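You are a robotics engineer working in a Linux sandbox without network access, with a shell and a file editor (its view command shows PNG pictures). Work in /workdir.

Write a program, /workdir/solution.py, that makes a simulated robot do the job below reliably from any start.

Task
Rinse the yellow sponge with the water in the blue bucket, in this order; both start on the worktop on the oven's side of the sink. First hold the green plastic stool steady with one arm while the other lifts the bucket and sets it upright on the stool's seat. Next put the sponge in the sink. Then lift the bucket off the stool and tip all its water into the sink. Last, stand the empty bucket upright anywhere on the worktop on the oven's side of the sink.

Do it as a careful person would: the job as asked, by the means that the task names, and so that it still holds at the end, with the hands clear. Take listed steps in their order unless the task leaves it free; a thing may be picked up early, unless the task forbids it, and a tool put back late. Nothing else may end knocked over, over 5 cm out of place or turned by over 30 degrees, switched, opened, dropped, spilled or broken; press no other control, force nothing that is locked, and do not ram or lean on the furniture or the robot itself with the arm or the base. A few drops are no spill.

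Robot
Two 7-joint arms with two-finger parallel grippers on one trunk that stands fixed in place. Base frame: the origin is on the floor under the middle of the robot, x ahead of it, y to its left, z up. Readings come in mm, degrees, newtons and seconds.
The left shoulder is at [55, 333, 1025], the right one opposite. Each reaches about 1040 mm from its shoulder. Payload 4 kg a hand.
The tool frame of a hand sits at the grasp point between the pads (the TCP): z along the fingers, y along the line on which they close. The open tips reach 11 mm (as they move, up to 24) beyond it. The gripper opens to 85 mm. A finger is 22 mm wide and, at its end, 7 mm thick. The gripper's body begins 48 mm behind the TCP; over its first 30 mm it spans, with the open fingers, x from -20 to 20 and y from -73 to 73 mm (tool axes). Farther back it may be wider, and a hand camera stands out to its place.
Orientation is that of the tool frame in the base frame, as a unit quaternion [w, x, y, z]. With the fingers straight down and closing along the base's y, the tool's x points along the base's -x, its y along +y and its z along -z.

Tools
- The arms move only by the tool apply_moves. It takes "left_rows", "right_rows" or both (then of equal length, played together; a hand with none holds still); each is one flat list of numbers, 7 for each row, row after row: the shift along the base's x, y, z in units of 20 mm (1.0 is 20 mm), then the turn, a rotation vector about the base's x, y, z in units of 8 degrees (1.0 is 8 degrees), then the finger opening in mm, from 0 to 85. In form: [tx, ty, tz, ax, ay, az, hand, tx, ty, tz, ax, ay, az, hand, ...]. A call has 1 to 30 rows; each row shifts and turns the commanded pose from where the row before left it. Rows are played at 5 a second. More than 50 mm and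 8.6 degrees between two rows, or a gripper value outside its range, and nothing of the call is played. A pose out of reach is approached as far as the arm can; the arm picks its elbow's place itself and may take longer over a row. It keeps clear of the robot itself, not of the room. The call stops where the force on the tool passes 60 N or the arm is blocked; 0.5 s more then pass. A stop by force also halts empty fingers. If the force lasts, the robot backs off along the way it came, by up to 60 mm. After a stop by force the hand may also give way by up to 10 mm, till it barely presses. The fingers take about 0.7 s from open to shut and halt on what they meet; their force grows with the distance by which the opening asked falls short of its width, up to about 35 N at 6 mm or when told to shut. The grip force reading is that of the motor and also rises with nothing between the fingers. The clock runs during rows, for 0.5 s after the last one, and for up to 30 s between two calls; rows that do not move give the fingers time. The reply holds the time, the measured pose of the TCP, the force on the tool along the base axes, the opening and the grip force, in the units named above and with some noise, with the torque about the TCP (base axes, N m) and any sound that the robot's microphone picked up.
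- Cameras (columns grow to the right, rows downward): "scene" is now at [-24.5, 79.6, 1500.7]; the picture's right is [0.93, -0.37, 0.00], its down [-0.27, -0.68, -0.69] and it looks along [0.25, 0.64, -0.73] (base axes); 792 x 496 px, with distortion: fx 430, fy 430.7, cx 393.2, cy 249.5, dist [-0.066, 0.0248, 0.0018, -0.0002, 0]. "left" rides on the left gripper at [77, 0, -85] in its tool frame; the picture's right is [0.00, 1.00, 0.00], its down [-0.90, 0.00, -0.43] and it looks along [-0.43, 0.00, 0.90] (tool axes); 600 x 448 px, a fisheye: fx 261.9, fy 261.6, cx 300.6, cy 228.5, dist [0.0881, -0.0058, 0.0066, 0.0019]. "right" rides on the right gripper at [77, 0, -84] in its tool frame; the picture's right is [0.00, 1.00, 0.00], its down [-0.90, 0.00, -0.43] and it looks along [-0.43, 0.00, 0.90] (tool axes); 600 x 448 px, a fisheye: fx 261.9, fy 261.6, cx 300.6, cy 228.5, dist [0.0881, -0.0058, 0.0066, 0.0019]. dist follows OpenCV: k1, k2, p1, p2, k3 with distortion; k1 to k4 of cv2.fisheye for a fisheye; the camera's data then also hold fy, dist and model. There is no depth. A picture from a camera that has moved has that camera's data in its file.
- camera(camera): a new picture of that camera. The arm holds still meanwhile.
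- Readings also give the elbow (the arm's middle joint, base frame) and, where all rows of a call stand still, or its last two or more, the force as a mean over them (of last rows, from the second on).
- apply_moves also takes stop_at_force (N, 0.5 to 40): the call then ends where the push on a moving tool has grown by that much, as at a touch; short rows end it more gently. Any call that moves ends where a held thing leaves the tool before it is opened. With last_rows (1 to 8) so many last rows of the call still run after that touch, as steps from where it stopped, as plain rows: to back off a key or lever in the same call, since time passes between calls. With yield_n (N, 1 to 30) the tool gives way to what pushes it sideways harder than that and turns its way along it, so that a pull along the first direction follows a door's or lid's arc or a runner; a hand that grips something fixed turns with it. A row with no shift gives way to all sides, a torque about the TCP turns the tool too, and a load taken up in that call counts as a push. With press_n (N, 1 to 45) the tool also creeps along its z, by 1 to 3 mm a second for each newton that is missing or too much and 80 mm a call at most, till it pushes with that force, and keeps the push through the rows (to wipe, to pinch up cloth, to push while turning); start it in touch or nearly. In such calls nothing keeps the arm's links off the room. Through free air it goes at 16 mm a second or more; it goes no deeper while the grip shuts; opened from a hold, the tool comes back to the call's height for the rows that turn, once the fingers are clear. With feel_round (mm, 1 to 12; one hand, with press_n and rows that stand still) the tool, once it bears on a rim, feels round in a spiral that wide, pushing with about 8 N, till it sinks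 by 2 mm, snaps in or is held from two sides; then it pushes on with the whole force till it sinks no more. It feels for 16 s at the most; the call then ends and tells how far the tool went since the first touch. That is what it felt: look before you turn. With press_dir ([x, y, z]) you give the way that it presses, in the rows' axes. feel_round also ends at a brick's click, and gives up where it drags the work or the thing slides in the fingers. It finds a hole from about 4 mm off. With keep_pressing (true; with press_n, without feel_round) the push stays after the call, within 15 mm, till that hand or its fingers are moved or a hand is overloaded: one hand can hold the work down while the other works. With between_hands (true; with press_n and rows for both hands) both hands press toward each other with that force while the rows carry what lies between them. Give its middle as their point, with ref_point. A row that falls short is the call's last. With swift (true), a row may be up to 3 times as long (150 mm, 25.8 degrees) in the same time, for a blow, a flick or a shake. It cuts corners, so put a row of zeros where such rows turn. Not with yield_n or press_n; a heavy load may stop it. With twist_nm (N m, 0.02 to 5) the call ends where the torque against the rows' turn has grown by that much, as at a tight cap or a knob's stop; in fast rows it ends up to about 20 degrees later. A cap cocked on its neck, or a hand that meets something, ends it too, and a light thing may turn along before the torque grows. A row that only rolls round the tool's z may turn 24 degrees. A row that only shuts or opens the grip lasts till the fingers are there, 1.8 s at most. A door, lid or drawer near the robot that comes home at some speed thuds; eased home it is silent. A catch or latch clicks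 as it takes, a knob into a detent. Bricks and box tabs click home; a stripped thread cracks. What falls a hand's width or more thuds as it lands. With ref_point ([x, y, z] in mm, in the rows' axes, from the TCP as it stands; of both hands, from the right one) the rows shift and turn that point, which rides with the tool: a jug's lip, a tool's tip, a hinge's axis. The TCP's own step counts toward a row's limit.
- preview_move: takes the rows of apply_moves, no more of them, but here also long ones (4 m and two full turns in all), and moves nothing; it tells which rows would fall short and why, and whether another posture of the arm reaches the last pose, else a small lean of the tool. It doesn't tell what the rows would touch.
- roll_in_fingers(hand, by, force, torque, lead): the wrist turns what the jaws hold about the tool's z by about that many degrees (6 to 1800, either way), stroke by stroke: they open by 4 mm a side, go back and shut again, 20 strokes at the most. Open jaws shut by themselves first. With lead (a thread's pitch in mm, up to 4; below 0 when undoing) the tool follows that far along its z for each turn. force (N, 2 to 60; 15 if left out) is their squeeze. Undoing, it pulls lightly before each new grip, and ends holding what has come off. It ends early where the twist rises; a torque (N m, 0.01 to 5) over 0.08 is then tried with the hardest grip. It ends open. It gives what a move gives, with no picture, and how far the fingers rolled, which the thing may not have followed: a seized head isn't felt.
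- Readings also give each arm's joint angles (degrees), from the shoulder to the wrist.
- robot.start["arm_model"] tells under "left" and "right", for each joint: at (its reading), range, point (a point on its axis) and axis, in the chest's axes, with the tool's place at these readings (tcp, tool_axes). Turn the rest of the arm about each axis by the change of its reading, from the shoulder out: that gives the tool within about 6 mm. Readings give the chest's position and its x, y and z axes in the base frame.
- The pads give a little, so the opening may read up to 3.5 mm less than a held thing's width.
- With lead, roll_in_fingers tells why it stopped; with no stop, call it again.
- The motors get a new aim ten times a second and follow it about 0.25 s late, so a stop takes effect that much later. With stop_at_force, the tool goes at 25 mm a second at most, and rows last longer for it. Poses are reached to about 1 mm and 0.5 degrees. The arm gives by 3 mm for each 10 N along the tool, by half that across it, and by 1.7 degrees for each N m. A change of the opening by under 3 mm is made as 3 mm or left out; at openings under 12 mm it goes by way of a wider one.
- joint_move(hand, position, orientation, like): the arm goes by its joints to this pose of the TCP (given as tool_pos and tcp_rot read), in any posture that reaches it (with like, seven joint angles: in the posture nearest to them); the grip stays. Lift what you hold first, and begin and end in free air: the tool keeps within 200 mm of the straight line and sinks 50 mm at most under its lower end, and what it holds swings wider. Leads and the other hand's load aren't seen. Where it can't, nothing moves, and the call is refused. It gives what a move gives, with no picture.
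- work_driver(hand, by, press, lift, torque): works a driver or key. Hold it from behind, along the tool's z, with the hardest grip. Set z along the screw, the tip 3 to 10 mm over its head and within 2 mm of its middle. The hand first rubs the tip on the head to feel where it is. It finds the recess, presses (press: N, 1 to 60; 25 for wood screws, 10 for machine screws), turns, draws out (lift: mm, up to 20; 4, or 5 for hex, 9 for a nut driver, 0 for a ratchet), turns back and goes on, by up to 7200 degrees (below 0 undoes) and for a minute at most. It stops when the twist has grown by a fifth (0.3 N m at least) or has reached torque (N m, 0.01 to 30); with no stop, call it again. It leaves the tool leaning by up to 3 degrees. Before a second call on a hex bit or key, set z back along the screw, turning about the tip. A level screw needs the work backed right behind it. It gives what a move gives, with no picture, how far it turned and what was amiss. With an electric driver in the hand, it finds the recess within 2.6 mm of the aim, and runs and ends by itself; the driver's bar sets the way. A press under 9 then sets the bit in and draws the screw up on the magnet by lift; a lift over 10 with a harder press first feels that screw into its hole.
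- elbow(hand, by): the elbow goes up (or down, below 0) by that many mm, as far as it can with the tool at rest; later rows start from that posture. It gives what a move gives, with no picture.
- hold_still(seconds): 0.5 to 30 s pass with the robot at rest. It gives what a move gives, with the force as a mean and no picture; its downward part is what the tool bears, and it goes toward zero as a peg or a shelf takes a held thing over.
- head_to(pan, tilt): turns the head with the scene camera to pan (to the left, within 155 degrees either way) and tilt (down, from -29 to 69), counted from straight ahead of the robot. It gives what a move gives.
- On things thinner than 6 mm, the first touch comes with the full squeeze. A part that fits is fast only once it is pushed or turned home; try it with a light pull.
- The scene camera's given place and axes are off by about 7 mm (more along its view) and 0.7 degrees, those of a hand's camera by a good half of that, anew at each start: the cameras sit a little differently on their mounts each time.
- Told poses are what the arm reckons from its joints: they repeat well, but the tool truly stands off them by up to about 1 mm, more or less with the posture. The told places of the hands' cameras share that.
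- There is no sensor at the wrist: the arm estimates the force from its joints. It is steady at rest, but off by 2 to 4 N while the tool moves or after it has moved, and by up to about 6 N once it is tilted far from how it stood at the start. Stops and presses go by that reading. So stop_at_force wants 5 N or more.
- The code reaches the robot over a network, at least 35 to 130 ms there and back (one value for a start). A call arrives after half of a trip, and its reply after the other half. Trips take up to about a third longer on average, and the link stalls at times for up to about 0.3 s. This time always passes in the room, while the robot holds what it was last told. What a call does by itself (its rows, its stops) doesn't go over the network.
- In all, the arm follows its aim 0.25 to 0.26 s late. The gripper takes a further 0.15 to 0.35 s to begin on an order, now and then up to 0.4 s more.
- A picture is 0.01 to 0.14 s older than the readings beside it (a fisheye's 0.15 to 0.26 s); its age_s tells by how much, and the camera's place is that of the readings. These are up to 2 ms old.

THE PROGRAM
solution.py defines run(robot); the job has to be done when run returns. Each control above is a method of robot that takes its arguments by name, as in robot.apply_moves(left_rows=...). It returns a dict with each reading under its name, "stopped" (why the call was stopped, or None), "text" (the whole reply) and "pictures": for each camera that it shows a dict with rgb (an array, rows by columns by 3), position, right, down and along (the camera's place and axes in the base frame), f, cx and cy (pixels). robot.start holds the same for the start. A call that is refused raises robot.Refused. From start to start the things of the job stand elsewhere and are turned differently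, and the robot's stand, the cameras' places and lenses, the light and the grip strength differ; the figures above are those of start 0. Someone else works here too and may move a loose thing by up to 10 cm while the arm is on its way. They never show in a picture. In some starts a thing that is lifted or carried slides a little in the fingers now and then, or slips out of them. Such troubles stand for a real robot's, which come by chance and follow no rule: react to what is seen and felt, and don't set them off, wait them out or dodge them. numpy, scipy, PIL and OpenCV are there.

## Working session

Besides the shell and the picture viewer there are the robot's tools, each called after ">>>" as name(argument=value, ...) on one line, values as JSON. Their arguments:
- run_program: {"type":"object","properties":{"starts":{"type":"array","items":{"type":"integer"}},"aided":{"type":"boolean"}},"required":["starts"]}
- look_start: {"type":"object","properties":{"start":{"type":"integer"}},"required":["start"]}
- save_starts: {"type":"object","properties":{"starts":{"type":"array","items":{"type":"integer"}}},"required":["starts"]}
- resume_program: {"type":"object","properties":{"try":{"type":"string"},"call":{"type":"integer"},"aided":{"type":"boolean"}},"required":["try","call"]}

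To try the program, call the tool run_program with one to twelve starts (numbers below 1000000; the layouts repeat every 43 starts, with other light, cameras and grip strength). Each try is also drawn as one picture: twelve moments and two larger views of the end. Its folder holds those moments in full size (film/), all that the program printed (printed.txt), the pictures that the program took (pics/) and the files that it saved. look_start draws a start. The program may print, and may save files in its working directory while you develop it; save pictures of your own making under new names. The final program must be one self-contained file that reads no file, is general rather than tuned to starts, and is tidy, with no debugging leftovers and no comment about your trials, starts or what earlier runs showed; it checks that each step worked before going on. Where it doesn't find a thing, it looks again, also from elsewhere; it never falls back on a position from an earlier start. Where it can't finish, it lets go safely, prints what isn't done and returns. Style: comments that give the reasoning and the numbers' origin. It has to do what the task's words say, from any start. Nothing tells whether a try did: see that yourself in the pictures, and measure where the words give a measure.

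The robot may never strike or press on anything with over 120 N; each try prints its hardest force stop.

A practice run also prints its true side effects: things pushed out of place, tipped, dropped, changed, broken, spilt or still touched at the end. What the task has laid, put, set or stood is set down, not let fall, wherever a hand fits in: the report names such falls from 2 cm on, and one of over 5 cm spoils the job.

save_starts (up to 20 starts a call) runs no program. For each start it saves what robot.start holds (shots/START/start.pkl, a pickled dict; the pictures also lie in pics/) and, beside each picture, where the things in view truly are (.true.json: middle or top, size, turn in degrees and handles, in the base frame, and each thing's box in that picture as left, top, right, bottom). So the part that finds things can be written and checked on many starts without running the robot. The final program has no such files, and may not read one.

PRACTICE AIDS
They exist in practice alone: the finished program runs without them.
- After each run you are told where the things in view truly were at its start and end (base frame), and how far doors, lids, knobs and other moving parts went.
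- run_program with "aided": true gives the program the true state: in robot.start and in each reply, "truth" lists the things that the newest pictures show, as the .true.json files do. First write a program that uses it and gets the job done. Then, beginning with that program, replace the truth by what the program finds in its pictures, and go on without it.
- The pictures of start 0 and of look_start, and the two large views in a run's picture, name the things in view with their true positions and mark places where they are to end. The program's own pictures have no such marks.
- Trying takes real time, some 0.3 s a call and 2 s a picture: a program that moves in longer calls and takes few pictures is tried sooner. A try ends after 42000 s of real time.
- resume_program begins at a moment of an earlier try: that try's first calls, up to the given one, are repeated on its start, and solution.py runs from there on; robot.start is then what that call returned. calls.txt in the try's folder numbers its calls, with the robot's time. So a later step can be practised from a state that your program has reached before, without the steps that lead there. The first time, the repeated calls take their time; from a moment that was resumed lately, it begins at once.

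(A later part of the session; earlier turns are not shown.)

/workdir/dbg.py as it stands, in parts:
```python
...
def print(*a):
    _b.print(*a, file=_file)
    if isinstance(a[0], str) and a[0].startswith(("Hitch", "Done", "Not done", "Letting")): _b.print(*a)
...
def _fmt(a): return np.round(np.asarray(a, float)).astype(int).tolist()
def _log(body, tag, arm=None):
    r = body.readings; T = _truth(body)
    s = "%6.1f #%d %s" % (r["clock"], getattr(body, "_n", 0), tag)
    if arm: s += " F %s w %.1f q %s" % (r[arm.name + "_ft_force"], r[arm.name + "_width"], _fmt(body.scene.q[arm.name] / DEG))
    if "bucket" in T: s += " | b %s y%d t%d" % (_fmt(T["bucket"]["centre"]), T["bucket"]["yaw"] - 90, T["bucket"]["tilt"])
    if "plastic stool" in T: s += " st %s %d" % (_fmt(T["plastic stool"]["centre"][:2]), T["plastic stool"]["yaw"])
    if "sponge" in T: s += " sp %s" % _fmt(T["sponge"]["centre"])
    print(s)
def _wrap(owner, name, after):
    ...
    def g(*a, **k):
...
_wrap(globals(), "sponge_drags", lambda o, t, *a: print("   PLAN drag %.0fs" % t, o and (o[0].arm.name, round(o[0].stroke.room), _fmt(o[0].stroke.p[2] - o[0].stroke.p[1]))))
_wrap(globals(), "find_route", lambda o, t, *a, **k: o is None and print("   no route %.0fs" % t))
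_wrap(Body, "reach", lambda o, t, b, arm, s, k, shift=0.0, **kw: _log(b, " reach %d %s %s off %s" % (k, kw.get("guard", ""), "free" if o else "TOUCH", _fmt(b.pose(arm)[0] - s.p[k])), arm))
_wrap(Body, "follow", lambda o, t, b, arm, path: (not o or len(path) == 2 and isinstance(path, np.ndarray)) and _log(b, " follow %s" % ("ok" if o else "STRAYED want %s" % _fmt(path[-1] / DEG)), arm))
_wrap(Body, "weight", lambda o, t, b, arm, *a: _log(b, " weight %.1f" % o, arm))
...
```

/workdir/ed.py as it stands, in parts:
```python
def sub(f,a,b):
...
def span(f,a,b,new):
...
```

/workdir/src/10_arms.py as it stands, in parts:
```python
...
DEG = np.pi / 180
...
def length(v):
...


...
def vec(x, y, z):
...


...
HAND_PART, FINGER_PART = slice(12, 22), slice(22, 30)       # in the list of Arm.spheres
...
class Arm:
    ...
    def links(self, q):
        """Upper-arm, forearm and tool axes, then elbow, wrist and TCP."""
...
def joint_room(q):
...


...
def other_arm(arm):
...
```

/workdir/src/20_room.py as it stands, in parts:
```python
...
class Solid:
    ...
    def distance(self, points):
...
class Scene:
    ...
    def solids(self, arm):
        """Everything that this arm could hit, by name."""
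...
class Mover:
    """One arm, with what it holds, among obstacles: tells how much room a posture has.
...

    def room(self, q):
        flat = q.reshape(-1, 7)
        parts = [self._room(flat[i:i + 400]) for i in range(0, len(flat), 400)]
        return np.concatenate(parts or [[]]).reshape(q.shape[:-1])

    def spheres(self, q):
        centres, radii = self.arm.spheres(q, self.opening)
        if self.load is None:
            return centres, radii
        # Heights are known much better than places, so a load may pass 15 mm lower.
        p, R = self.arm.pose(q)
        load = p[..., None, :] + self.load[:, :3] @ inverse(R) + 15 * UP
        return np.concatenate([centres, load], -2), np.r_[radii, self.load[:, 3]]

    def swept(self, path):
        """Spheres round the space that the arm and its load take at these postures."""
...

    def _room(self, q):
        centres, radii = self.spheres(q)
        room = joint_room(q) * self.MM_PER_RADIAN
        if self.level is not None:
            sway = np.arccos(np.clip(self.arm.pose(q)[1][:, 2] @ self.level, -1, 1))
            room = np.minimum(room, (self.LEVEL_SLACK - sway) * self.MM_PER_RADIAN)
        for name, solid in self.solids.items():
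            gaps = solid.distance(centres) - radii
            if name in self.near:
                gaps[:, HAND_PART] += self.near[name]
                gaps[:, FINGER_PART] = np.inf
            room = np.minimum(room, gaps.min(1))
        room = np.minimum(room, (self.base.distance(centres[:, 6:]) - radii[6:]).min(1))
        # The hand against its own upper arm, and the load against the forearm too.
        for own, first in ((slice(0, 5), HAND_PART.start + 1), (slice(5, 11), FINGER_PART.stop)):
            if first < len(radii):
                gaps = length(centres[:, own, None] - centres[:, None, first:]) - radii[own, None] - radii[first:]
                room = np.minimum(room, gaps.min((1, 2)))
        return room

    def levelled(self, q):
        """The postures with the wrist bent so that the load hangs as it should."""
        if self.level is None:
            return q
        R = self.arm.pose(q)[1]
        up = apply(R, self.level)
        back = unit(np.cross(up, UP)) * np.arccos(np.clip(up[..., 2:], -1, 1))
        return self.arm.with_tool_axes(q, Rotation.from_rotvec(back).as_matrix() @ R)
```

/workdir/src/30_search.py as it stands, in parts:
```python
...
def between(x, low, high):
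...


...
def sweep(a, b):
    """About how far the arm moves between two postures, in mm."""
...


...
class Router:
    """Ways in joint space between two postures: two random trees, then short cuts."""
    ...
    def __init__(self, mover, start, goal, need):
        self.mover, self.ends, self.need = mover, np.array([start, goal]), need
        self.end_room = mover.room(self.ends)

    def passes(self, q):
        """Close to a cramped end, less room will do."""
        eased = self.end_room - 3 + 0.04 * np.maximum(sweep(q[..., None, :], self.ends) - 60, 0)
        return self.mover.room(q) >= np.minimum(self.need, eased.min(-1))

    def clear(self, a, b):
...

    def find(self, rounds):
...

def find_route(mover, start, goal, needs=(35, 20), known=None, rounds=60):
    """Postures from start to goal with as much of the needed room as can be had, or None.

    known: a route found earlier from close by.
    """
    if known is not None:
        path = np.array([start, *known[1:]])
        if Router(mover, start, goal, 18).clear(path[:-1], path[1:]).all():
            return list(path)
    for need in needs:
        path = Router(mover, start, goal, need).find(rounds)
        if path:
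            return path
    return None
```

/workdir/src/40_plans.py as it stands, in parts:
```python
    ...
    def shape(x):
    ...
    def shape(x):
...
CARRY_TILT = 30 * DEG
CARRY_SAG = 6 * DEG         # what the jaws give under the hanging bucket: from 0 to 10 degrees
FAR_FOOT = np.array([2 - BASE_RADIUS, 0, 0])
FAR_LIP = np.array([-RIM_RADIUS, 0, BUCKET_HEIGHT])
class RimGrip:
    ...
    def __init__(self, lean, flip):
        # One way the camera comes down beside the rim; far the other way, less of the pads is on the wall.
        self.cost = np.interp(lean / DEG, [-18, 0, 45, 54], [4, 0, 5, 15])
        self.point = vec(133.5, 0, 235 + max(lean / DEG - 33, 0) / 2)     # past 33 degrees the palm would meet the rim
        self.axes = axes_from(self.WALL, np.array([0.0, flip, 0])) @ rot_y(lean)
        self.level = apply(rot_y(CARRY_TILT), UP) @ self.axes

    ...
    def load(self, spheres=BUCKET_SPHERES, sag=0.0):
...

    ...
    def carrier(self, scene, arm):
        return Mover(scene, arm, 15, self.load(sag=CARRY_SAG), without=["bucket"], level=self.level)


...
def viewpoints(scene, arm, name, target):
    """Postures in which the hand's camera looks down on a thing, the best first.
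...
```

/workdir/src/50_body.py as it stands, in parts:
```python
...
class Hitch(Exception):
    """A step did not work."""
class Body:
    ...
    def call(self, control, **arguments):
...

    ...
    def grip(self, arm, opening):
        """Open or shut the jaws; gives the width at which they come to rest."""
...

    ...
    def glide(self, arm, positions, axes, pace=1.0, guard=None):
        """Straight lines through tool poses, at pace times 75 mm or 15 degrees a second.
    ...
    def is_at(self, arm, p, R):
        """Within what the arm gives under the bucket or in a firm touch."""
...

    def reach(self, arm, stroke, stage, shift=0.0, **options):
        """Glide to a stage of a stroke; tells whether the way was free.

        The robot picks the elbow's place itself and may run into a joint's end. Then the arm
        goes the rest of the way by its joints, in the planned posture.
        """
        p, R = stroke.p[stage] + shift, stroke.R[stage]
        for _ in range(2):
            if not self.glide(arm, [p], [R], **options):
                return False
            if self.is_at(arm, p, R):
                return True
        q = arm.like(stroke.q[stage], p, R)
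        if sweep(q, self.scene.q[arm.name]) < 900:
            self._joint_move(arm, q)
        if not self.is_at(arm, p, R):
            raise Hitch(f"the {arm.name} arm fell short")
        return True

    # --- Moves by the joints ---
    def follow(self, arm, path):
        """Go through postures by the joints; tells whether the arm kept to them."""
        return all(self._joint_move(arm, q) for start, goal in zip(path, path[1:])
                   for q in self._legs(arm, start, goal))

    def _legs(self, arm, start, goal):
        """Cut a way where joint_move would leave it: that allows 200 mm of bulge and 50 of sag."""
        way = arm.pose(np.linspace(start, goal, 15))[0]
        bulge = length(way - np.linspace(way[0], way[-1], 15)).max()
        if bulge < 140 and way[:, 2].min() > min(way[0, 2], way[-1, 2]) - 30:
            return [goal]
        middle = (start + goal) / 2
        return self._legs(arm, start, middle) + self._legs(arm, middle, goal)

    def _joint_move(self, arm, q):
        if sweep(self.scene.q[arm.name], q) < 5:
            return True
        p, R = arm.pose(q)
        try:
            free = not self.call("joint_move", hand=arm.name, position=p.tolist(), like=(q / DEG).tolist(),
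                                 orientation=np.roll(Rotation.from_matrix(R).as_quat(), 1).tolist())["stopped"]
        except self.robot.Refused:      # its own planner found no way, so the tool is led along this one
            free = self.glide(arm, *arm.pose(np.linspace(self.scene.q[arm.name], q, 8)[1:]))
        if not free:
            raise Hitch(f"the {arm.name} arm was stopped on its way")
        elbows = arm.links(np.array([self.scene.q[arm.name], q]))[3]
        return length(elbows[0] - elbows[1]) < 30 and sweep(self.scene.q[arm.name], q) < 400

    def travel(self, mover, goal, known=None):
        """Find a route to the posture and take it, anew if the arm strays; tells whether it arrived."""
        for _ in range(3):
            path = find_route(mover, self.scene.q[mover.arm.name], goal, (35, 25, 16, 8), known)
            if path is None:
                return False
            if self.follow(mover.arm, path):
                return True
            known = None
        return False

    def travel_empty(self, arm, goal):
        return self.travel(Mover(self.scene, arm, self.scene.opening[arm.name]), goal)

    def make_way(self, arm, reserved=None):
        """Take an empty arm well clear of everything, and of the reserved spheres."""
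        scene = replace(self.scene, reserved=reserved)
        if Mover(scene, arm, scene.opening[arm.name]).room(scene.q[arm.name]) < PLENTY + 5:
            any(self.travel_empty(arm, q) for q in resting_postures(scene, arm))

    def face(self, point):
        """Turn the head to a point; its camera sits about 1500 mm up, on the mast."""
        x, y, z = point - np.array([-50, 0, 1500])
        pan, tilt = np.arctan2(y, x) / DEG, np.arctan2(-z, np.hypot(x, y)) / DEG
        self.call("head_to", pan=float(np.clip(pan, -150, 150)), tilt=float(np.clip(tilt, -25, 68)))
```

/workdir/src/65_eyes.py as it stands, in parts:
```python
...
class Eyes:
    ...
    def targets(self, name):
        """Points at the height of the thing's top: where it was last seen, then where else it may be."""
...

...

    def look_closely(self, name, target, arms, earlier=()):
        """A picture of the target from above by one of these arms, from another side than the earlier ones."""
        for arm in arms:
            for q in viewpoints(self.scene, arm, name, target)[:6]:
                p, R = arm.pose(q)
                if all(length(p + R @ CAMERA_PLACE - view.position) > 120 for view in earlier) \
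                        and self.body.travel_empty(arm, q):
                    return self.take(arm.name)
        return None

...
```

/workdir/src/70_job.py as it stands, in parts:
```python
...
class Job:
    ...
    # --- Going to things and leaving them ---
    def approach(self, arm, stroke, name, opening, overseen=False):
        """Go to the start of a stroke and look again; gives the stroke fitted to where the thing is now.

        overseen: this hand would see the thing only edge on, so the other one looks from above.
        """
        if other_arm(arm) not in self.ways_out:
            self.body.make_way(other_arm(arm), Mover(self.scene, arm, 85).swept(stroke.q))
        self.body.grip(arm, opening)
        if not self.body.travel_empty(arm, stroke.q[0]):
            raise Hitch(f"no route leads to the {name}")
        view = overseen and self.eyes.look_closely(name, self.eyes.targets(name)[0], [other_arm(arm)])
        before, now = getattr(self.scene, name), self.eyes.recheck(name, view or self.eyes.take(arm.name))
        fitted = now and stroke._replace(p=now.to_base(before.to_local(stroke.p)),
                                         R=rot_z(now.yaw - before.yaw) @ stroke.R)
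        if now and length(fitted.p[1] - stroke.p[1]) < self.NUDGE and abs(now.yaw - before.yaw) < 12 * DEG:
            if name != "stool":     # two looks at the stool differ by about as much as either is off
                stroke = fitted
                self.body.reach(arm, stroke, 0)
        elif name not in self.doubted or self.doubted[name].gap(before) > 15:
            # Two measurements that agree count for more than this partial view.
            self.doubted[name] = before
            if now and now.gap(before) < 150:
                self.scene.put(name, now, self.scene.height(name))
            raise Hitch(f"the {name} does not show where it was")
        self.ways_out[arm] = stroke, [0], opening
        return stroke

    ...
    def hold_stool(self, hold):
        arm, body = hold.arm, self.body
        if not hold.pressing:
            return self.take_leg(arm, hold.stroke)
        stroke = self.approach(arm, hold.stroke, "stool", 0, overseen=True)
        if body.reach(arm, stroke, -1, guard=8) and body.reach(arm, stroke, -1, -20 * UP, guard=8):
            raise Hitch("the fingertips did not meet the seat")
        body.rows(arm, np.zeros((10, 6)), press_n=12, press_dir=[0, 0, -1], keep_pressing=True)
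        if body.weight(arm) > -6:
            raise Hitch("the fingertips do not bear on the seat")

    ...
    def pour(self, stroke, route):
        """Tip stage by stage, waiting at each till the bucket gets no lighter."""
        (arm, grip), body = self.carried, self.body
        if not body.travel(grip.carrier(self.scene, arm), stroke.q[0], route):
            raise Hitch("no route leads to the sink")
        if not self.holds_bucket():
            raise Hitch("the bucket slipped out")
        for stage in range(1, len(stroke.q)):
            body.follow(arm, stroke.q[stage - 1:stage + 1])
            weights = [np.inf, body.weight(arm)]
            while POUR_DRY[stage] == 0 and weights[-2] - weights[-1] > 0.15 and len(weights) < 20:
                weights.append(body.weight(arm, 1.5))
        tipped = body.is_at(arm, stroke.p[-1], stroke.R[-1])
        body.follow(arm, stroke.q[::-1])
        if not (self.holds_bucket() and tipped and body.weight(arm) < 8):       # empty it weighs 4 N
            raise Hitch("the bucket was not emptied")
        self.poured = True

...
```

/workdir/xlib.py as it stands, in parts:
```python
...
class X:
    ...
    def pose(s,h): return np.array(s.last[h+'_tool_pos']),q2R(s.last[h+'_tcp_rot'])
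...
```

```bash
cd /workdir && for f in runs/020_*/log.txt runs/01[2-6]_*/printed.txt; do echo "## $f"; grep -E "PLAN (hold|pour)|== lift_bucket|== pour|weight" $f | grep -B1 -E "PLAN|== " | grep -v "^--" | cut -c1-150 | sed -e 's/ st .*//' ; done 2>/dev/null | head -150
```

```text
## runs/020_start28/log.txt
   PLAN hold 3s []
  71.0 #28  weight 14.6 F [-2.7, -0.1, -14.6] w 9.2 q [-2, 20, -12, 58, -3, 54, -22] | b [732, 258, 1116] y-268 t38
  71.0 #28 == lift_bucket | b [732, 258, 1116] y-268 t38
  74.1 #30  weight 14.2 F [-2.9, -1.8, -14.2] w 9.2 q [18, 23, 11, 54, -27, 58, -2] | b [741, 142, 1114] y75 t37
   PLAN hold 28s ('left', 'leg', 25, 'ease 4', 'right sc 1 rooms [40, 6] scores [38, 5] grip 6')
 166.6 #62  weight 6.0 F [-6.5, -1.8, -6.0] w 10.0 q [42, 38, 11, 28, 15, 70, 6] | b [704, 79, 1112] y81 t40
 166.6 #62 == lift_bucket | b [704, 79, 1112] y81 t40
 179.4 #68  weight 11.3 F [-1.7, 3.3, -11.3] w 10.0 q [10, 55, 29, 93, -8, 84, -123] | b [348, -437, 656] y-106 t39
   PLAN pour 15s right sc -3 rooms [1, 37, 40] scores [0, 34, 31] grip 6
   PLAN pour 14s right sc -1 rooms [4, 37, 40] scores [2, 25, 34] grip 6
   PLAN pour 15s right sc -2 rooms [3, 33, 37] scores [2, 26, 31] grip 6
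 407.5 #145  weight 11.8 F [-3.3, 4.4, -11.8] w 10.0 q [15, 56, 34, 96, -13, 86, -122] | b [328, -409, 660] y-108 t39
 407.5 #145 == lift_bucket | b [328, -409, 660] y-108 t39
 455.4 #173  weight 0.5 F [-2.7, -1.2, -0.5] w 9.6 q [30, 17, 72, 77, -3, 49, 13] | b [589, -631, 1095] y18 t38
 455.4 #173 == pour | b [589, -631, 1095] y18 t38
## runs/020_start29/log.txt
   PLAN hold 3s ('left', 'leg', 33, 'ease 32', 'right sc 21 rooms [40, 40] scores [40, 39] grip 11')
   PLAN hold 3s ('left', 'leg', 31, 'ease 30', 'right sc 21 rooms [40, 40] scores [40, 39] grip 11')
 118.9 #39  weight 11.4 F [-3.2, 0.0, -11.4] w 10.5 q [-39, 34, -8, 41, -8, 50, -14] | b [733, -772, 1107] y-173 t42
 118.9 #39 == lift_bucket | b [733, -772, 1107] y-173 t42
## runs/020_start30/log.txt
   PLAN hold 5s []
   PLAN hold 24s ('left', 'press', 34, 'ease 26', 'right sc 21 rooms [40, 40] scores [40, 30] grip 6')
   PLAN hold 5s []
   PLAN hold 16s ('left', 'press', 37, 'ease 29', 'right sc 23 rooms [40, 40] scores [40, 31] grip 4')
   PLAN hold 33s ('left', 'press', 40, 'ease 6', 'right sc 1 rooms [40, 26] scores [39, 6] grip 4')
 247.9 #67  weight 10.6 F [0.3, 0.6, -10.6] w 8.3 q [24, 22, -9, 48, 24, 76, 8] | b [633, -85, 1119] y-232 t37
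 247.9 #67 == lift_bucket | b [633, -85, 1119] y-232 t37
 271.9 #76  weight 11.7 F [2.5, 2.2, -11.7] w 8.3 q [37, 18, 0, 54, 26, 79, -4] | b [584, -50, 1118] y-238 t36
   PLAN hold 26s ('left', 'press', 40, 'ease 10', 'right sc 5 rooms [40, 29] scores [38, 10] grip 4')
 400.8 #126  weight 12.2 F [0.7, 2.4, -12.2] w 7.0 q [-113, -34, -91, 54, 146, -79, -148] | b [603, -89, 1120] y-242 t37
 400.8 #126 == lift_bucket | b [603, -89, 1120] y-242 t37
 413.7 #130  weight 14.2 F [-0.9, 0.8, -14.2] w 7.7 q [-94, 46, 11, 98, 161, -76, 33] | b [25, -636, 662] y-176 t35
   PLAN pour 17s right sc 18 rooms [25, 40, 40] scores [24, 34, 39] grip 2
   PLAN pour 16s right sc 18 rooms [25, 39, 40] scores [24, 33, 37] grip 2
   PLAN pour 16s right sc 19 rooms [27, 36, 40] scores [26, 29, 40] grip 2
 674.4 #230  weight 14.4 F [-1.1, 3.2, -14.4] w 7.7 q [-69, 43, 29, 103, -25, 71, -118] | b [77, -665, 659] y-174 t36
 674.4 #230 == lift_bucket | b [77, -665, 659] y-174 t36
 735.4 #262  weight 2.8 F [1.4, 1.2, -2.8] w 7.7 q [-19, 28, 60, 45, -16, 90, 33] | b [426, -765, 1104] y20 t32
 735.4 #262 == pour | b [426, -765, 1104] y20 t32
## runs/020_start42/log.txt
   PLAN hold 5s ('right', 'leg', 35, 'ease 34', 'left sc 30 rooms [40, 40] scores [39, 38] grip 5')
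  62.3 #25  weight 10.6 F [-1.3, 0.6, -10.6] w 8.8 q [38, -4, 21, 81, 34, 79, -14] | b [494, 338, 1115] y-80 t37
  62.3 #25 == lift_bucket | b [494, 338, 1115] y-80 t37
  70.8 #29  weight 10.1 F [-0.3, 0.8, -10.1] w 8.8 q [52, 62, -26, 65, 63, 80, -90] | b [491, -156, 659] y-81 t36
   PLAN pour 17s left sc 9 rooms [39, 33, 40] scores [21, 23, 37] grip 4
   PLAN pour 16s left sc 8 rooms [40, 22, 40] scores [39, 12, 39] grip 7
 312.9 #121  weight 9.3 F [-0.6, 0.6, -9.3] w 9.5 q [53, 67, -27, 61, -113, -94, 74] | b [518, -94, 658] y-77 t38
 312.9 #121 == lift_bucket | b [518, -94, 658] y-77 t38
 361.0 #148  weight 2.9 F [-1.1, 1.0, -2.9] w 8.0 q [3, 36, -36, 41, -107, -106, 131] | b [676, 393, 1086] y-59 t40
 361.0 #148 == pour | b [676, 393, 1086] y-59 t40
## runs/020_start8/log.txt
   PLAN hold 7s []
   PLAN hold 15s ('right', 'press', 40, 'ease 28', 'left sc 22 rooms [40, 40] scores [40, 29] grip 5')
   PLAN hold 7s []
   PLAN hold 15s ('right', 'press', 40, 'ease 28', 'left sc 21 rooms [40, 40] scores [39, 29] grip 7')
   PLAN hold 18s ('right', 'press', 40, 'ease 4', 'left sc 0 rooms [40, 23] scores [39, 4] grip 5')
 294.1 #84  weight 12.0 F [0.6, 2.2, -12.0] w 14.7 q [-3, 34, 78, 47, 148, -80, -150] | b [573, 708, 1124] y-13 t30
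 294.1 #84 == lift_bucket | b [573, 708, 1124] y-13 t30
 312.7 #91  weight 13.7 F [-2.4, -3.2, -13.7] w 8.1 q [-104, 64, 57, 86, 141, -98, 66] | b [-193, 597, 657] y-121 t37
   PLAN pour 9s left sc 25 rooms [38, 40, 40] scores [36, 37, 39] grip 3
   PLAN pour 19s left sc 21 rooms [30, 40, 40] scores [29, 36, 40] grip 3
 525.5 #173  weight 13.3 F [-2.8, -1.5, -13.3] w 8.4 q [-112, 46, 31, 99, -32, 75, -122] | b [-157, 625, 656] y-122 t37
 525.5 #173 == lift_bucket | b [-157, 625, 656] y-122 t37
 578.5 #201  weight 2.0 F [-0.1, 0.9, -2.0] w 8.4 q [-82, -14, -32, 83, 9, 85, 21] | b [287, 558, 1100] y-11 t34
 578.5 #201 == pour | b [287, 558, 1100] y-11 t34
## runs/012_start3/printed.txt
## runs/013_start26/printed.txt
## runs/013_start6/printed.txt
## runs/014_start3/printed.txt
   PLAN hold 1s ('right', 'leg', 36, 'left sc 32 rooms [40, 40] scores [40, 39] grip 2')
   PLAN hold 2s ('right', 'leg', 36, 'left sc 31 rooms [40, 40] scores [40, 38] grip 2')
   PLAN hold 1s ('right', 'leg', 36, 'left sc 31 rooms [40, 40] scores [40, 37] grip 2')
 137.6 #61  weight 11.6 F [1.3, -2.2, -11.6] w 7.6 q [64, -17, 146, 54, -20, 102, 12] | b [161, 779, 1119] y-178 t36
 137.6 #61 == lift_bucket | b [161, 779, 1119] y-178 t36
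 148.4 #64  weight 13.1 F [-0.3, -1.6, -13.1] w 6.9 q [56, 58, 56, 88, -19, 58, -143] | b [517, 208, 659] y-100 t36
   PLAN pour 12s left sc 22 rooms [33, 35, 40] scores [31, 30, 40] grip 5
   PLAN pour 11s left sc 20 rooms [31, 37, 40] scores [29, 30, 39] grip 7
 308.6 #125  weight 12.0 F [-0.6, -3.3, -12.0] w 9.7 q [3, 58, -45, 109, 101, 82, -116] | b [616, 237, 657] y-96 t41
 308.6 #125 == lift_bucket | b [616, 237, 657] y-96 t41
 356.6 #152  weight 4.7 F [-0.6, -3.2, -4.7] w 9.9 q [-14, 2, 32, 84, 44, 72, -38] | b [268, 794, 1091] y-24 t35
 356.6 #152 == pour | b [268, 794, 1091] y-24 t35
## runs/014_start9/printed.txt
   PLAN hold 2s ('right', 'leg', 34, 'left sc 33 rooms [40, 40] scores [39, 40] grip 2')
  71.6 #29  weight 13.8 F [-1.6, -0.7, -13.8] w 13.7 q [67, -33, 57, 74, 19, 93, -33] | b [361, 537, 1120] y-226 t32
  71.6 #29 == lift_bucket | b [361, 537, 1120] y-226 t32
 101.8 #44  weight 14.0 F [-0.4, -0.7, -14.0] w 7.6 q [28, 9, 82, 67, -36, 99, 6] | b [471, 494, 1086] y-220 t46
   PLAN hold 1s ('right', 'leg', 34, 'left sc 34 rooms [40, 40] scores [40, 39] grip 2')
 195.4 #88  weight 12.8 F [-0.8, -1.2, -12.8] w 8.1 q [-6, 10, 41, 61, -36, 101, 11] | b [468, 502, 1118] y-220 t36
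 195.4 #88 == lift_bucket | b [468, 502, 1118] y-220 t36
 203.9 #93  weight 13.6 F [0.2, -1.3, -13.6] w 7.6 q [39, 56, -8, 68, -27, 49, 29] | b [489, -197, 656] y64 t36
   PLAN pour 10s left sc 23 rooms [37, 39, 40] scores [35, 31, 40] grip 4
   PLAN pour 13s left sc 25 rooms [40, 39, 40] scores [38, 33, 40] grip 4
 360.3 #157  weight 13.4 F [1.2, -1.4, -13.4] w 8.4 q [14, 66, -60, 92, 71, 22, -49] | b [452, -217, 656] y64 t38
 360.3 #157 == lift_bucket | b [452, -217, 656] y64 t38
 414.9 #186  weight 2.0 F [0.9, -0.6, -2.0] w 8.1 q [27, 21, -2, 53, -14, 68, -16] | b [600, -3, 1096] y-258 t37
 414.9 #186 == pour | b [600, -3, 1096] y-258 t37
## runs/015_start9/printed.txt
## runs/016_start1/printed.txt
   PLAN hold 24s ('right', 'press', 40, 'left sc 0 rooms [40, 21] scores [37, 3] grip 8')
   PLAN hold 20s ('right', 'press', 39, 'left sc 8 rooms [40, 33] scores [38, 12] grip 5')
 177.4 #59  weight 12.7 F [0.3, -0.6, -12.7] w 8.8 q [-56, 21, -69, 64, -119, -100, 144] | b [499, 588, 1120] y1 t35
 177.4 #59 == lift_bucket | b [499, 588, 1120] y1 t35
 190.9 #64  weight 12.2 F [0.5, 0.5, -12.2] w 8.8 q [-135, 54, -31, 88, -166, -82, 14] | b [-113, 640, 662] y-134 t35
   PLAN pour 15s left sc 18 rooms [28, 40, 40] scores [26, 33, 38] grip 8
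## runs/016_start15/printed.txt
   PLAN hold 18s ('right', 'press', 7, 'left sc 28 rooms [40, 40] scores [38, 34] grip 4')
   PLAN hold 16s ('right', 'press', 6, 'left sc 26 rooms [40, 40] scores [38, 33] grip 4')
 154.6 #49  weight 13.8 F [0.0, 1.5, -13.8] w 15.7 q [-42, 36, 53, 31, 106, -106, -157] | b [509, 792, 1122] y-267 t32
 154.6 #49 == lift_bucket | b [509, 792, 1122] y-267 t32
 169.4 #54  weight 12.4 F [0.1, 0.1, -12.4] w 15.7 q [-46, 74, 78, 94, 142, -93, 27] | b [95, 665, 664] y-11 t32
   PLAN pour 6s left sc 25 rooms [40, 40, 40] scores [39, 35, 38] grip 4
   PLAN pour 6s left sc 25 rooms [38, 40, 40] scores [36, 36, 39] grip 4
 318.7 #118  weight 11.8 F [1.0, -0.3, -11.8] w 8.4 q [-116, 54, -29, 88, 18, 83, 126] | b [38, 686, 658] y-9 t36
 318.7 #118 == lift_bucket | b [38, 686, 658] y-9 t36
 371.8 #146  weight 5.2 F [-0.7, 0.2, -5.2] w 8.7 q [-59, 10, -100, 81, -4, 64, -15] | b [441, 63, 1097] y14 t36
 371.8 #146 == pour | b [441, 63, 1097] y14 t36
## runs/016_start2/printed.txt
   PLAN hold 22s ('left', 'press', 40, 'right sc 22 rooms [40, 40] scores [32, 29] grip 5')
 107.5 #35  weight 10.6 F [-2.7, 0.3, -10.6] w 8.1 q [-168, -26, -146, 45, 120, -118, -132] | b [559, -161, 1120] y-6 t34
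 107.5 #35 == lift_bucket | b [559, -161, 1120] y-6 t34
 129.2 #43  weight 10.7 F [-1.2, -0.6, -10.7] w 8.1 q [-61, 58, 44, 86, 142, -94, -28] | b [199, -722, 662] y-23 t33
   PLAN pour 7s right sc 25 rooms [32, 40, 40] scores [31, 35, 38] grip 3
   PLAN pour 8s right sc 27 rooms [34, 40, 40] scores [33, 34, 39] grip 3
 267.6 #104  weight 9.2 F [-0.3, 0.0, -9.2] w 13.3 q [-83, 43, -10, 98, 5, 68, 120] | b [189, -692, 665] y-20 t30
 267.6 #104 == lift_bucket | b [189, -692, 665] y-20 t30
 325.2 #135  weight 3.3 F [-0.3, 0.3, -3.3] w 6.8 q [-6, 22, -5, 47, -24, 97, 4] | b [585, -275, 1104] y-60 t31
 325.2 #135 == pour | b [585, -275, 1104] y-60 t31
## runs/016_start21/printed.txt
   PLAN hold 18s ('right', 'press', 13, 'left sc 0 rooms [40, 28] scores [39, 3] grip 6')
   PLAN hold 21s ('right', 'press', 33, 'left sc -12 rooms [40, 16] scores [3, -4] grip 5')
   PLAN hold 20s ('right', 'press', 15, 'left sc -2 rooms [40, 19] scores [5, 6] grip 5')
 289.0 #101  weight 14.0 F [-1.3, -3.2, -14.0] w 11.7 q [-8, 36, 7, 25, 35, 103, -21] | b [622, 611, 1111] y-194 t42
 289.0 #101 == lift_bucket | b [622, 611, 1111] y-194 t42
 300.0 #106  weight 14.0 F [-0.1, -1.2, -14.0] w 10.9 q [-79, 60, 58, 97, -37, 92, -111] | b [-50, 619, 652] y23 t40
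   PLAN pour 15s left sc 10 rooms [21, 29, 40] scores [16, 22, 38] grip 2
   PLAN pour 16s left sc 10 rooms [21, 39, 40] scores [17, 37, 40] grip 4
   PLAN pour 16s left sc 10 rooms [20, 36, 40] scores [16, 33, 39] grip 2
   PLAN pour 16s left sc 9 rooms [20, 33, 40] scores [16, 29, 40] grip 2
   PLAN pour 16s left sc 10 rooms [17, 39, 40] scores [15, 33, 40] grip 2
 824.4 #339  weight 11.9 F [-2.3, -1.9, -11.9] w 8.2 q [-102, 42, -11, 104, 10, 66, 121] | b [47, 665, 657] y47 t36
 824.4 #339 == lift_bucket | b [47, 665, 657] y47 t36
 884.9 #370  weight 3.8 F [-1.9, -1.3, -3.8] w 8.2 q [-16, 5, -72, 72, -17, 87, -6] | b [250, -20, 1101] y30 t35
 884.9 #370 == pour | b [250, -20, 1101] y30 t35
## runs/016_start29/printed.txt
   PLAN hold 1s []
   PLAN hold 16s ('left', 'leg', 30, 'right sc -42 rooms [0, 40] scores [-47, 39] grip 6')
   PLAN hold 1s []
   PLAN hold 1s []
```

```bash
cd /workdir
cat > /tmp/e.py <<'EOF'
import sys; sys.path.insert(0,'/workdir')
from ed import *
span('20_room.py','    def room(self, q):','    def spheres(self, q):\n        centres, radii = self.arm','''    def rooms(self, q):
        """The room of the arm and that of its load, on a last axis."""
        flat = q.reshape(-1, 7)
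        parts = [self._rooms(flat[i:i + 400]) for i in range(0, len(flat), 400)]
        return np.concatenate(parts or [[]]).reshape(q.shape[:-1] + (2,))

    def room(self, q):
        return self.rooms(q).min(-1)

''')
span('20_room.py','    def _room(self, q):','    def levelled','''    def _rooms(self, q):
        centres, radii = self.spheres(q)
        gaps = np.full(centres.shape[:2], 1e4)
        gaps[:, 6:] = self.base.distance(centres[:, 6:])
        for name, solid in self.solids.items():
            distances = solid.distance(centres)
            if name in self.near:
                distances[:, HAND_PART] += self.near[name]
                distances[:, FINGER_PART] = 1e4
            np.minimum(gaps, distances, out=gaps)
        # The hand against its own upper arm, and the load against the forearm too.
        for own, first in ((slice(0, 5), HAND_PART.start + 1), (slice(5, 11), FINGER_PART.stop)):
            distances = length(centres[:, own, None] - centres[:, None, first:]) - radii[own, None]
            gaps[:, first:] = np.minimum(gaps[:, first:], distances.min(1))
        arm_gaps, load_gaps = np.split(gaps - radii, [FINGER_PART.stop], 1)
        room = np.minimum(arm_gaps.min(1), joint_room(q) * self.MM_PER_RADIAN)
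        if self.level is not None:
            sway = np.arccos(np.clip(self.arm.pose(q)[1][:, 2] @ self.level, -1, 1))
            room = np.minimum(room, (self.LEVEL_SLACK - sway) * self.MM_PER_RADIAN)
        return np.c_[room, load_gaps.min(1, initial=1e4)]

''')
sub('30_search.py','''        self.mover, self.ends, self.need = mover, np.array([start, goal]), need
        self.end_room = mover.room(self.ends)

    def passes(self, q):
        """Close to a cramped end, less room will do."""
        eased = self.end_room - 3 + 0.04 * np.maximum(sweep(q[..., None, :], self.ends) - 60, 0)
        return self.mover.room(q) >= np.minimum(self.need, eased.min(-1))
''','''        self.mover, self.ends, self.need = mover, np.array([start, goal]), need
        self.end_rooms = mover.rooms(self.ends)

    def passes(self, q):
        """Close to a cramped end, less room will do."""
        eased = self.end_rooms - 3 + 0.04 * np.maximum(sweep(q[..., None, :], self.ends) - 60, 0)[..., None]
        return (self.mover.rooms(q) >= np.minimum(self.need, eased.min(-2))).all(-1)
''')
span('30_search.py','def find_route(',None,'''# The mm of room that a route should leave the arm and its load, from ample to scant. A load needs
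# more, as it may hang 10 degrees otherwise than reckoned.
NEEDS = [(35, 70), (28, 45), (18, 25), (8, 12)]


def find_route(mover, start, goal, needs=NEEDS[:3], known=None, rounds=50):
    """Postures from start to goal with as much of the needed room as can be had, or None.

    known: the postures of a route found earlier from close by.
    """
    if known is not None:
        path = np.array([start, *known[1:]])
        if Router(mover, start, goal, NEEDS[2]).clear(path[:-1], path[1:]).all():
            return list(path)
    for need in needs:
        path = Router(mover, start, goal, need).find(rounds)
        if path:
            return path
    return None
''')
sub('40_plans.py','''CARRY_SAG = 6 * DEG         # what the jaws give under the hanging bucket: from 0 to 10 degrees
''','')
sub('40_plans.py','''        self.point = vec(133.5, 0, 235 + max(lean / DEG - 33, 0) / 2)     # past 33 degrees the palm would meet the rim
''','''        self.sag = np.interp(lean / DEG, [33, 54], [6, 12]) * DEG       # what the jaws give under the hanging bucket
        self.point = vec(133.5, 0, 235 + max(lean / DEG - 33, 0) / 2)   # past 33 degrees the palm would meet the rim
''')
s=open('/workdir/src/40_plans.py').read()
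s=s.replace('self.load(sag=CARRY_SAG)','self.load(sag=self.sag)').replace('CARRY_SAG','grip.sag')
open('/workdir/src/40_plans.py','w').write(s)
EOF
python3 /tmp/e.py && grep -n "sag" src/40_plans.py | head -30
```

```text
130:        self.sag = np.interp(lean / DEG, [33, 54], [6, 12]) * DEG       # what the jaws give under the hanging bucket
135:    def tool(self, point, at, heading, tilt, sag=0.0):
136:        """The tool pose that brings this point of the bucket to at; the bucket tilts by sag more than the tool."""
137:        return (at + apply(rot_z(heading) @ rot_y(-tilt - sag), self.point - point),
140:    def load(self, spheres=BUCKET_SPHERES, sag=0.0):
141:        return np.c_[(spheres[:, :3] - self.point) @ rot_y(sag) @ self.axes, spheres[:, 3]]
143:    def poses(self, base, heading, sag=0.0, draw=0.0):
148:                            self.tool(FAR_FOOT, foot + slide / 2, heading, CARRY_TILT / 2, sag / 2),
149:                            self.tool(FAR_FOOT, foot + slide, heading, CARRY_TILT, sag),
150:                            self.tool(FAR_FOOT, foot + slide + (52 - sag / DEG) * UP, heading, CARRY_TILT, sag)])
165:        return Mover(scene, arm, 15, self.load(sag=self.sag), without=["bucket"], level=self.level)
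194:        return (*grip.poses(scene.stool.to_base(shift) + SEAT_Z * UP, heading, grip.sag), cost)
213:        return (*grip.poses(spot, x[:, 0] * 2 * np.pi, grip.sag), cost)
247:    movers = [Mover(scene, arm, 15, np.concatenate([grip.load(), grip.load(sag=-1.6 * sag)]) if sag else grip.load(),
248:                    without=["bucket"]) for sag in POUR_SAGS]
```

```bash
cd /workdir && cat > /tmp/e.py <<'EOF'
import sys; sys.path.insert(0,'/workdir')
from ed import *
sub('20_room.py','''        """The room of the arm and that of its load, on a last axis."""''','''        """On a last axis: the room of the arm, of its load, and to the limits of the joints and the sway."""''')
sub('20_room.py','q.shape[:-1] + (2,))','q.shape[:-1] + (3,))')
span('20_room.py','        room = np.minimum(arm_gaps.min(1)','    def levelled','''        play = joint_room(q)
        if self.level is not None:
            sway = np.arccos(np.clip(self.arm.pose(q)[1][:, 2] @ self.level, -1, 1))
            play = np.minimum(play, self.LEVEL_SLACK - sway)
        return np.c_[arm_gaps.min(1), load_gaps.min(1, initial=1e4), play * self.MM_PER_RADIAN]

''')
sub('30_search.py','''# The mm of room that a route should leave the arm and its load, from ample to scant. A load needs
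# more, as it may hang 10 degrees otherwise than reckoned.
NEEDS = [(35, 70), (28, 45), (18, 25), (8, 12)]''','''# The rooms (see Mover.rooms) that a route should leave, from ample to scant. A load needs more than
# the arm, as it may hang 10 degrees otherwise than reckoned.
NEEDS = [(35, 70, 35), (28, 45, 28), (18, 25, 18), (8, 12, 8)]''')
span('50_body.py','    # --- Moves by the joints ---','    def travel_empty','''    # --- Moves by the joints ---
    def _swing(self, arm, q):
        """Tells whether the way was free."""
        p, R = arm.pose(q)
        try:
            return not self.call("joint_move", hand=arm.name, position=p.tolist(), like=(q / DEG).tolist(),
                                 orientation=np.roll(Rotation.from_matrix(R).as_quat(), 1).tolist())["stopped"]
        except self.robot.Refused:      # its own planner found no way, so the tool is led along this one
            return self.glide(arm, *arm.pose(np.linspace(self.scene.q[arm.name], q, 8)[1:]))

    def move_joints(self, arm, q):
        """Go straight to a posture; tells whether the robot settled close to it. If stopped, it backs off."""
        start = self.scene.q[arm.name]
        if sweep(start, q) > 5 and not self._swing(arm, q):
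            stop = self.scene.q[arm.name]
            self._swing(arm, between(min(1, 150 / max(sweep(start, stop), 1)), stop, start))
            raise Hitch(f"the {arm.name} arm was stopped on its way")
        elbows = arm.links(np.array([self.scene.q[arm.name], q]))[3]
        return length(elbows[0] - elbows[1]) < 30 and sweep(self.scene.q[arm.name], q) < 400

    def _legs(self, arm, start, goal):
        """Cut a way where joint_move would leave it: that allows 200 mm of bulge and 50 of sag."""
        way = arm.pose(np.linspace(start, goal, 15))[0]
        bulge = length(way - np.linspace(way[0], way[-1], 15)).max()
        if bulge < 140 and way[:, 2].min() > min(way[0, 2], way[-1, 2]) - 30:
            return [goal]
        middle = (start + goal) / 2
        return self._legs(arm, start, middle) + self._legs(arm, middle, goal)

    def travel(self, mover, goal, known=None):
        """Find a route to the posture and take it; tells whether it arrived.

        Where the robot settles on another elbow than asked, the rest of the way is checked anew.
        """
        arm = mover.arm
        for _ in range(5):
            path = find_route(mover, self.scene.q[arm.name], goal, NEEDS, known)
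            if path is None:
                break
            stops = [q for a, b in zip(path, path[1:]) for q in self._legs(arm, a, b)]
            while stops and self.move_joints(arm, stops[0]):
                del stops[0]
            if self.is_at(arm, *arm.pose(goal)) and sweep(self.scene.q[arm.name], goal) < 600:
                return True
            known = stops if len(stops) > 1 else None
        return False

''')
sub('50_body.py','self._joint_move(arm, q)','self.move_joints(arm, q)')
sub('70_job.py','''            body.follow(arm, stroke.q[stage - 1:stage + 1])
''','''            body.move_joints(arm, stroke.q[stage])
''')
sub('70_job.py','''        body.follow(arm, stroke.q[::-1])
''','''        for q in stroke.q[-2::-1]:
            body.move_joints(arm, q)
''')
# approach: the stool is always overseen
span('70_job.py','    def approach(','        before, now =','''    def approach(self, arm, stroke, name, opening):
        """Go to the start of a stroke and look again; gives the stroke fitted to where the thing is now."""
        space, view = Mover(self.scene, arm, 85).swept(stroke.q), None
        if other_arm(arm) not in self.ways_out:
            self.body.make_way(other_arm(arm), space)
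        self.body.grip(arm, opening)
        if not self.body.travel_empty(arm, stroke.q[0]):
            raise Hitch(f"no route leads to the {name}")
        if name == "stool":     # this hand would see it only from the side, so the other one looks from above
            view = self.eyes.look_closely(name, self.eyes.targets(name)[0], [other_arm(arm)], reserved=space)
''')
sub('70_job.py',', 0, overseen=True)',', 0)')
sub('65_eyes.py','''arms, earlier=()):''','''arms, earlier=(), reserved=None):''')
sub('65_eyes.py','''viewpoints(self.scene, arm, name, target)''','''viewpoints(replace(self.scene, reserved=reserved), arm, name, target)''')
sub('/workdir/dbg.py','''_wrap(Body, "follow", lambda o, t, b, arm, path: (not o or len(path) == 2 and isinstance(path, np.ndarray)) and _log(b, " follow %s" % ("ok" if o else "STRAYED want %s" % _fmt(path[-1] / DEG)), arm))''',
'''_wrap(Body, "move_joints", lambda o, t, b, arm, q: o or _log(b, " STRAYED want %s" % _fmt(q / DEG), arm))
def _route(o, t, m, *a, **k):
    if o is None: print("   no route %.0fs" % t)
    elif m.level is not None and len(a) > 2:
        r = m.rooms(np.concatenate([np.linspace(x, y, 12) for x, y in zip(o, o[1:])]))
        print("   carry route %d stops, rooms min %s ends %s %s %.0fs" % (len(o), _fmt(r.min(0)), _fmt(r[0]), _fmt(r[-1]), t))
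_wrap(globals(), "find_route", _route)''')
sub('/workdir/dbg.py','''_wrap(globals(), "find_route", lambda o, t, *a, **k: o is None and print("   no route %.0fs" % t))
''','')
EOF
python3 /tmp/e.py && ./build.sh && export OMP_NUM_THREADS=1 && (timeout 500 python3 t2.py 29 0 9 30 > /tmp/a.txt 2>&1 & timeout 500 python3 t2.py 2 31 37 > /tmp/b.txt 2>&1; wait; cat /tmp/a.txt /tmp/b.txt)
```

```text
2165 solution.py
29 E left leg sc 60 ease 31 room 31 grip 11 rooms 40 40 sc 38 38 3s
   pour right 30 grip 5 [40, 40, 40] [39, 40, 39] 6s [-66. -60.] | right sponge 30 [40, 40] miss 9 1s
0 A right leg sc 66 ease 36 room 36 grip 2 rooms 40 40 sc 39 39 3s
   pour left 25 grip 4 [40, 40, 40] [37, 35, 38] 6s [-129.  -52.] | 
9 D right leg sc 66 ease 33 room 33 grip 2 rooms 40 40 sc 39 38 2s
   pour left 23 grip 6 [40, 37, 40] [39, 31, 39] 10s [-19. -57.] | left sponge 36 [40, 40] miss 3 0s
30 C NO HOLD 4s
   shift [-99. -99.] right 34 32 left press sc 36 ease 25 room 31 grip 4 rooms 40 39 sc 38 32 47s
   pour right 28 grip 4 [40, 40, 40] [38, 37, 40] 5s [ 69. -57.] | right sponge -1 [20, 40] miss 5 DRAG right 40 19 [ -88. -108.] right sponge 25 [40, 40] miss 16 2s
2 C left press sc 36 ease 28 room 40 grip 3 rooms 40 40 sc 30 28 14s
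   pour right 30 grip 3 [40, 40, 40] [40, 36, 40] 4s [-86. -95.] | right sponge 31 [40, 40] miss 16 0s
31 B right press sc 21 ease 7 room 11 grip 2 rooms 40 40 sc 38 31 12s
   pour left 24 grip 2 [40, 40, 40] [38, 36, 40] 3s [ 49. -92.] | left sponge 31 [40, 40] miss 17 1s
37 B right press sc 22 ease -2 room 34 grip 7 rooms 40 15 sc 39 -2 14s
   shift [-90.   0.] left 34 33 right press sc 36 ease 26 room 40 grip 3 rooms 40 40 sc 39 26 48s
   pour left 28 grip 3 [40, 40, 40] [40, 37, 40] 7s [-76. -81.] | left sponge -4 [20, 40] miss 10 DRAG left 40 43 [-139. -103.] left sponge 37 [40, 40] miss 9 1s
```

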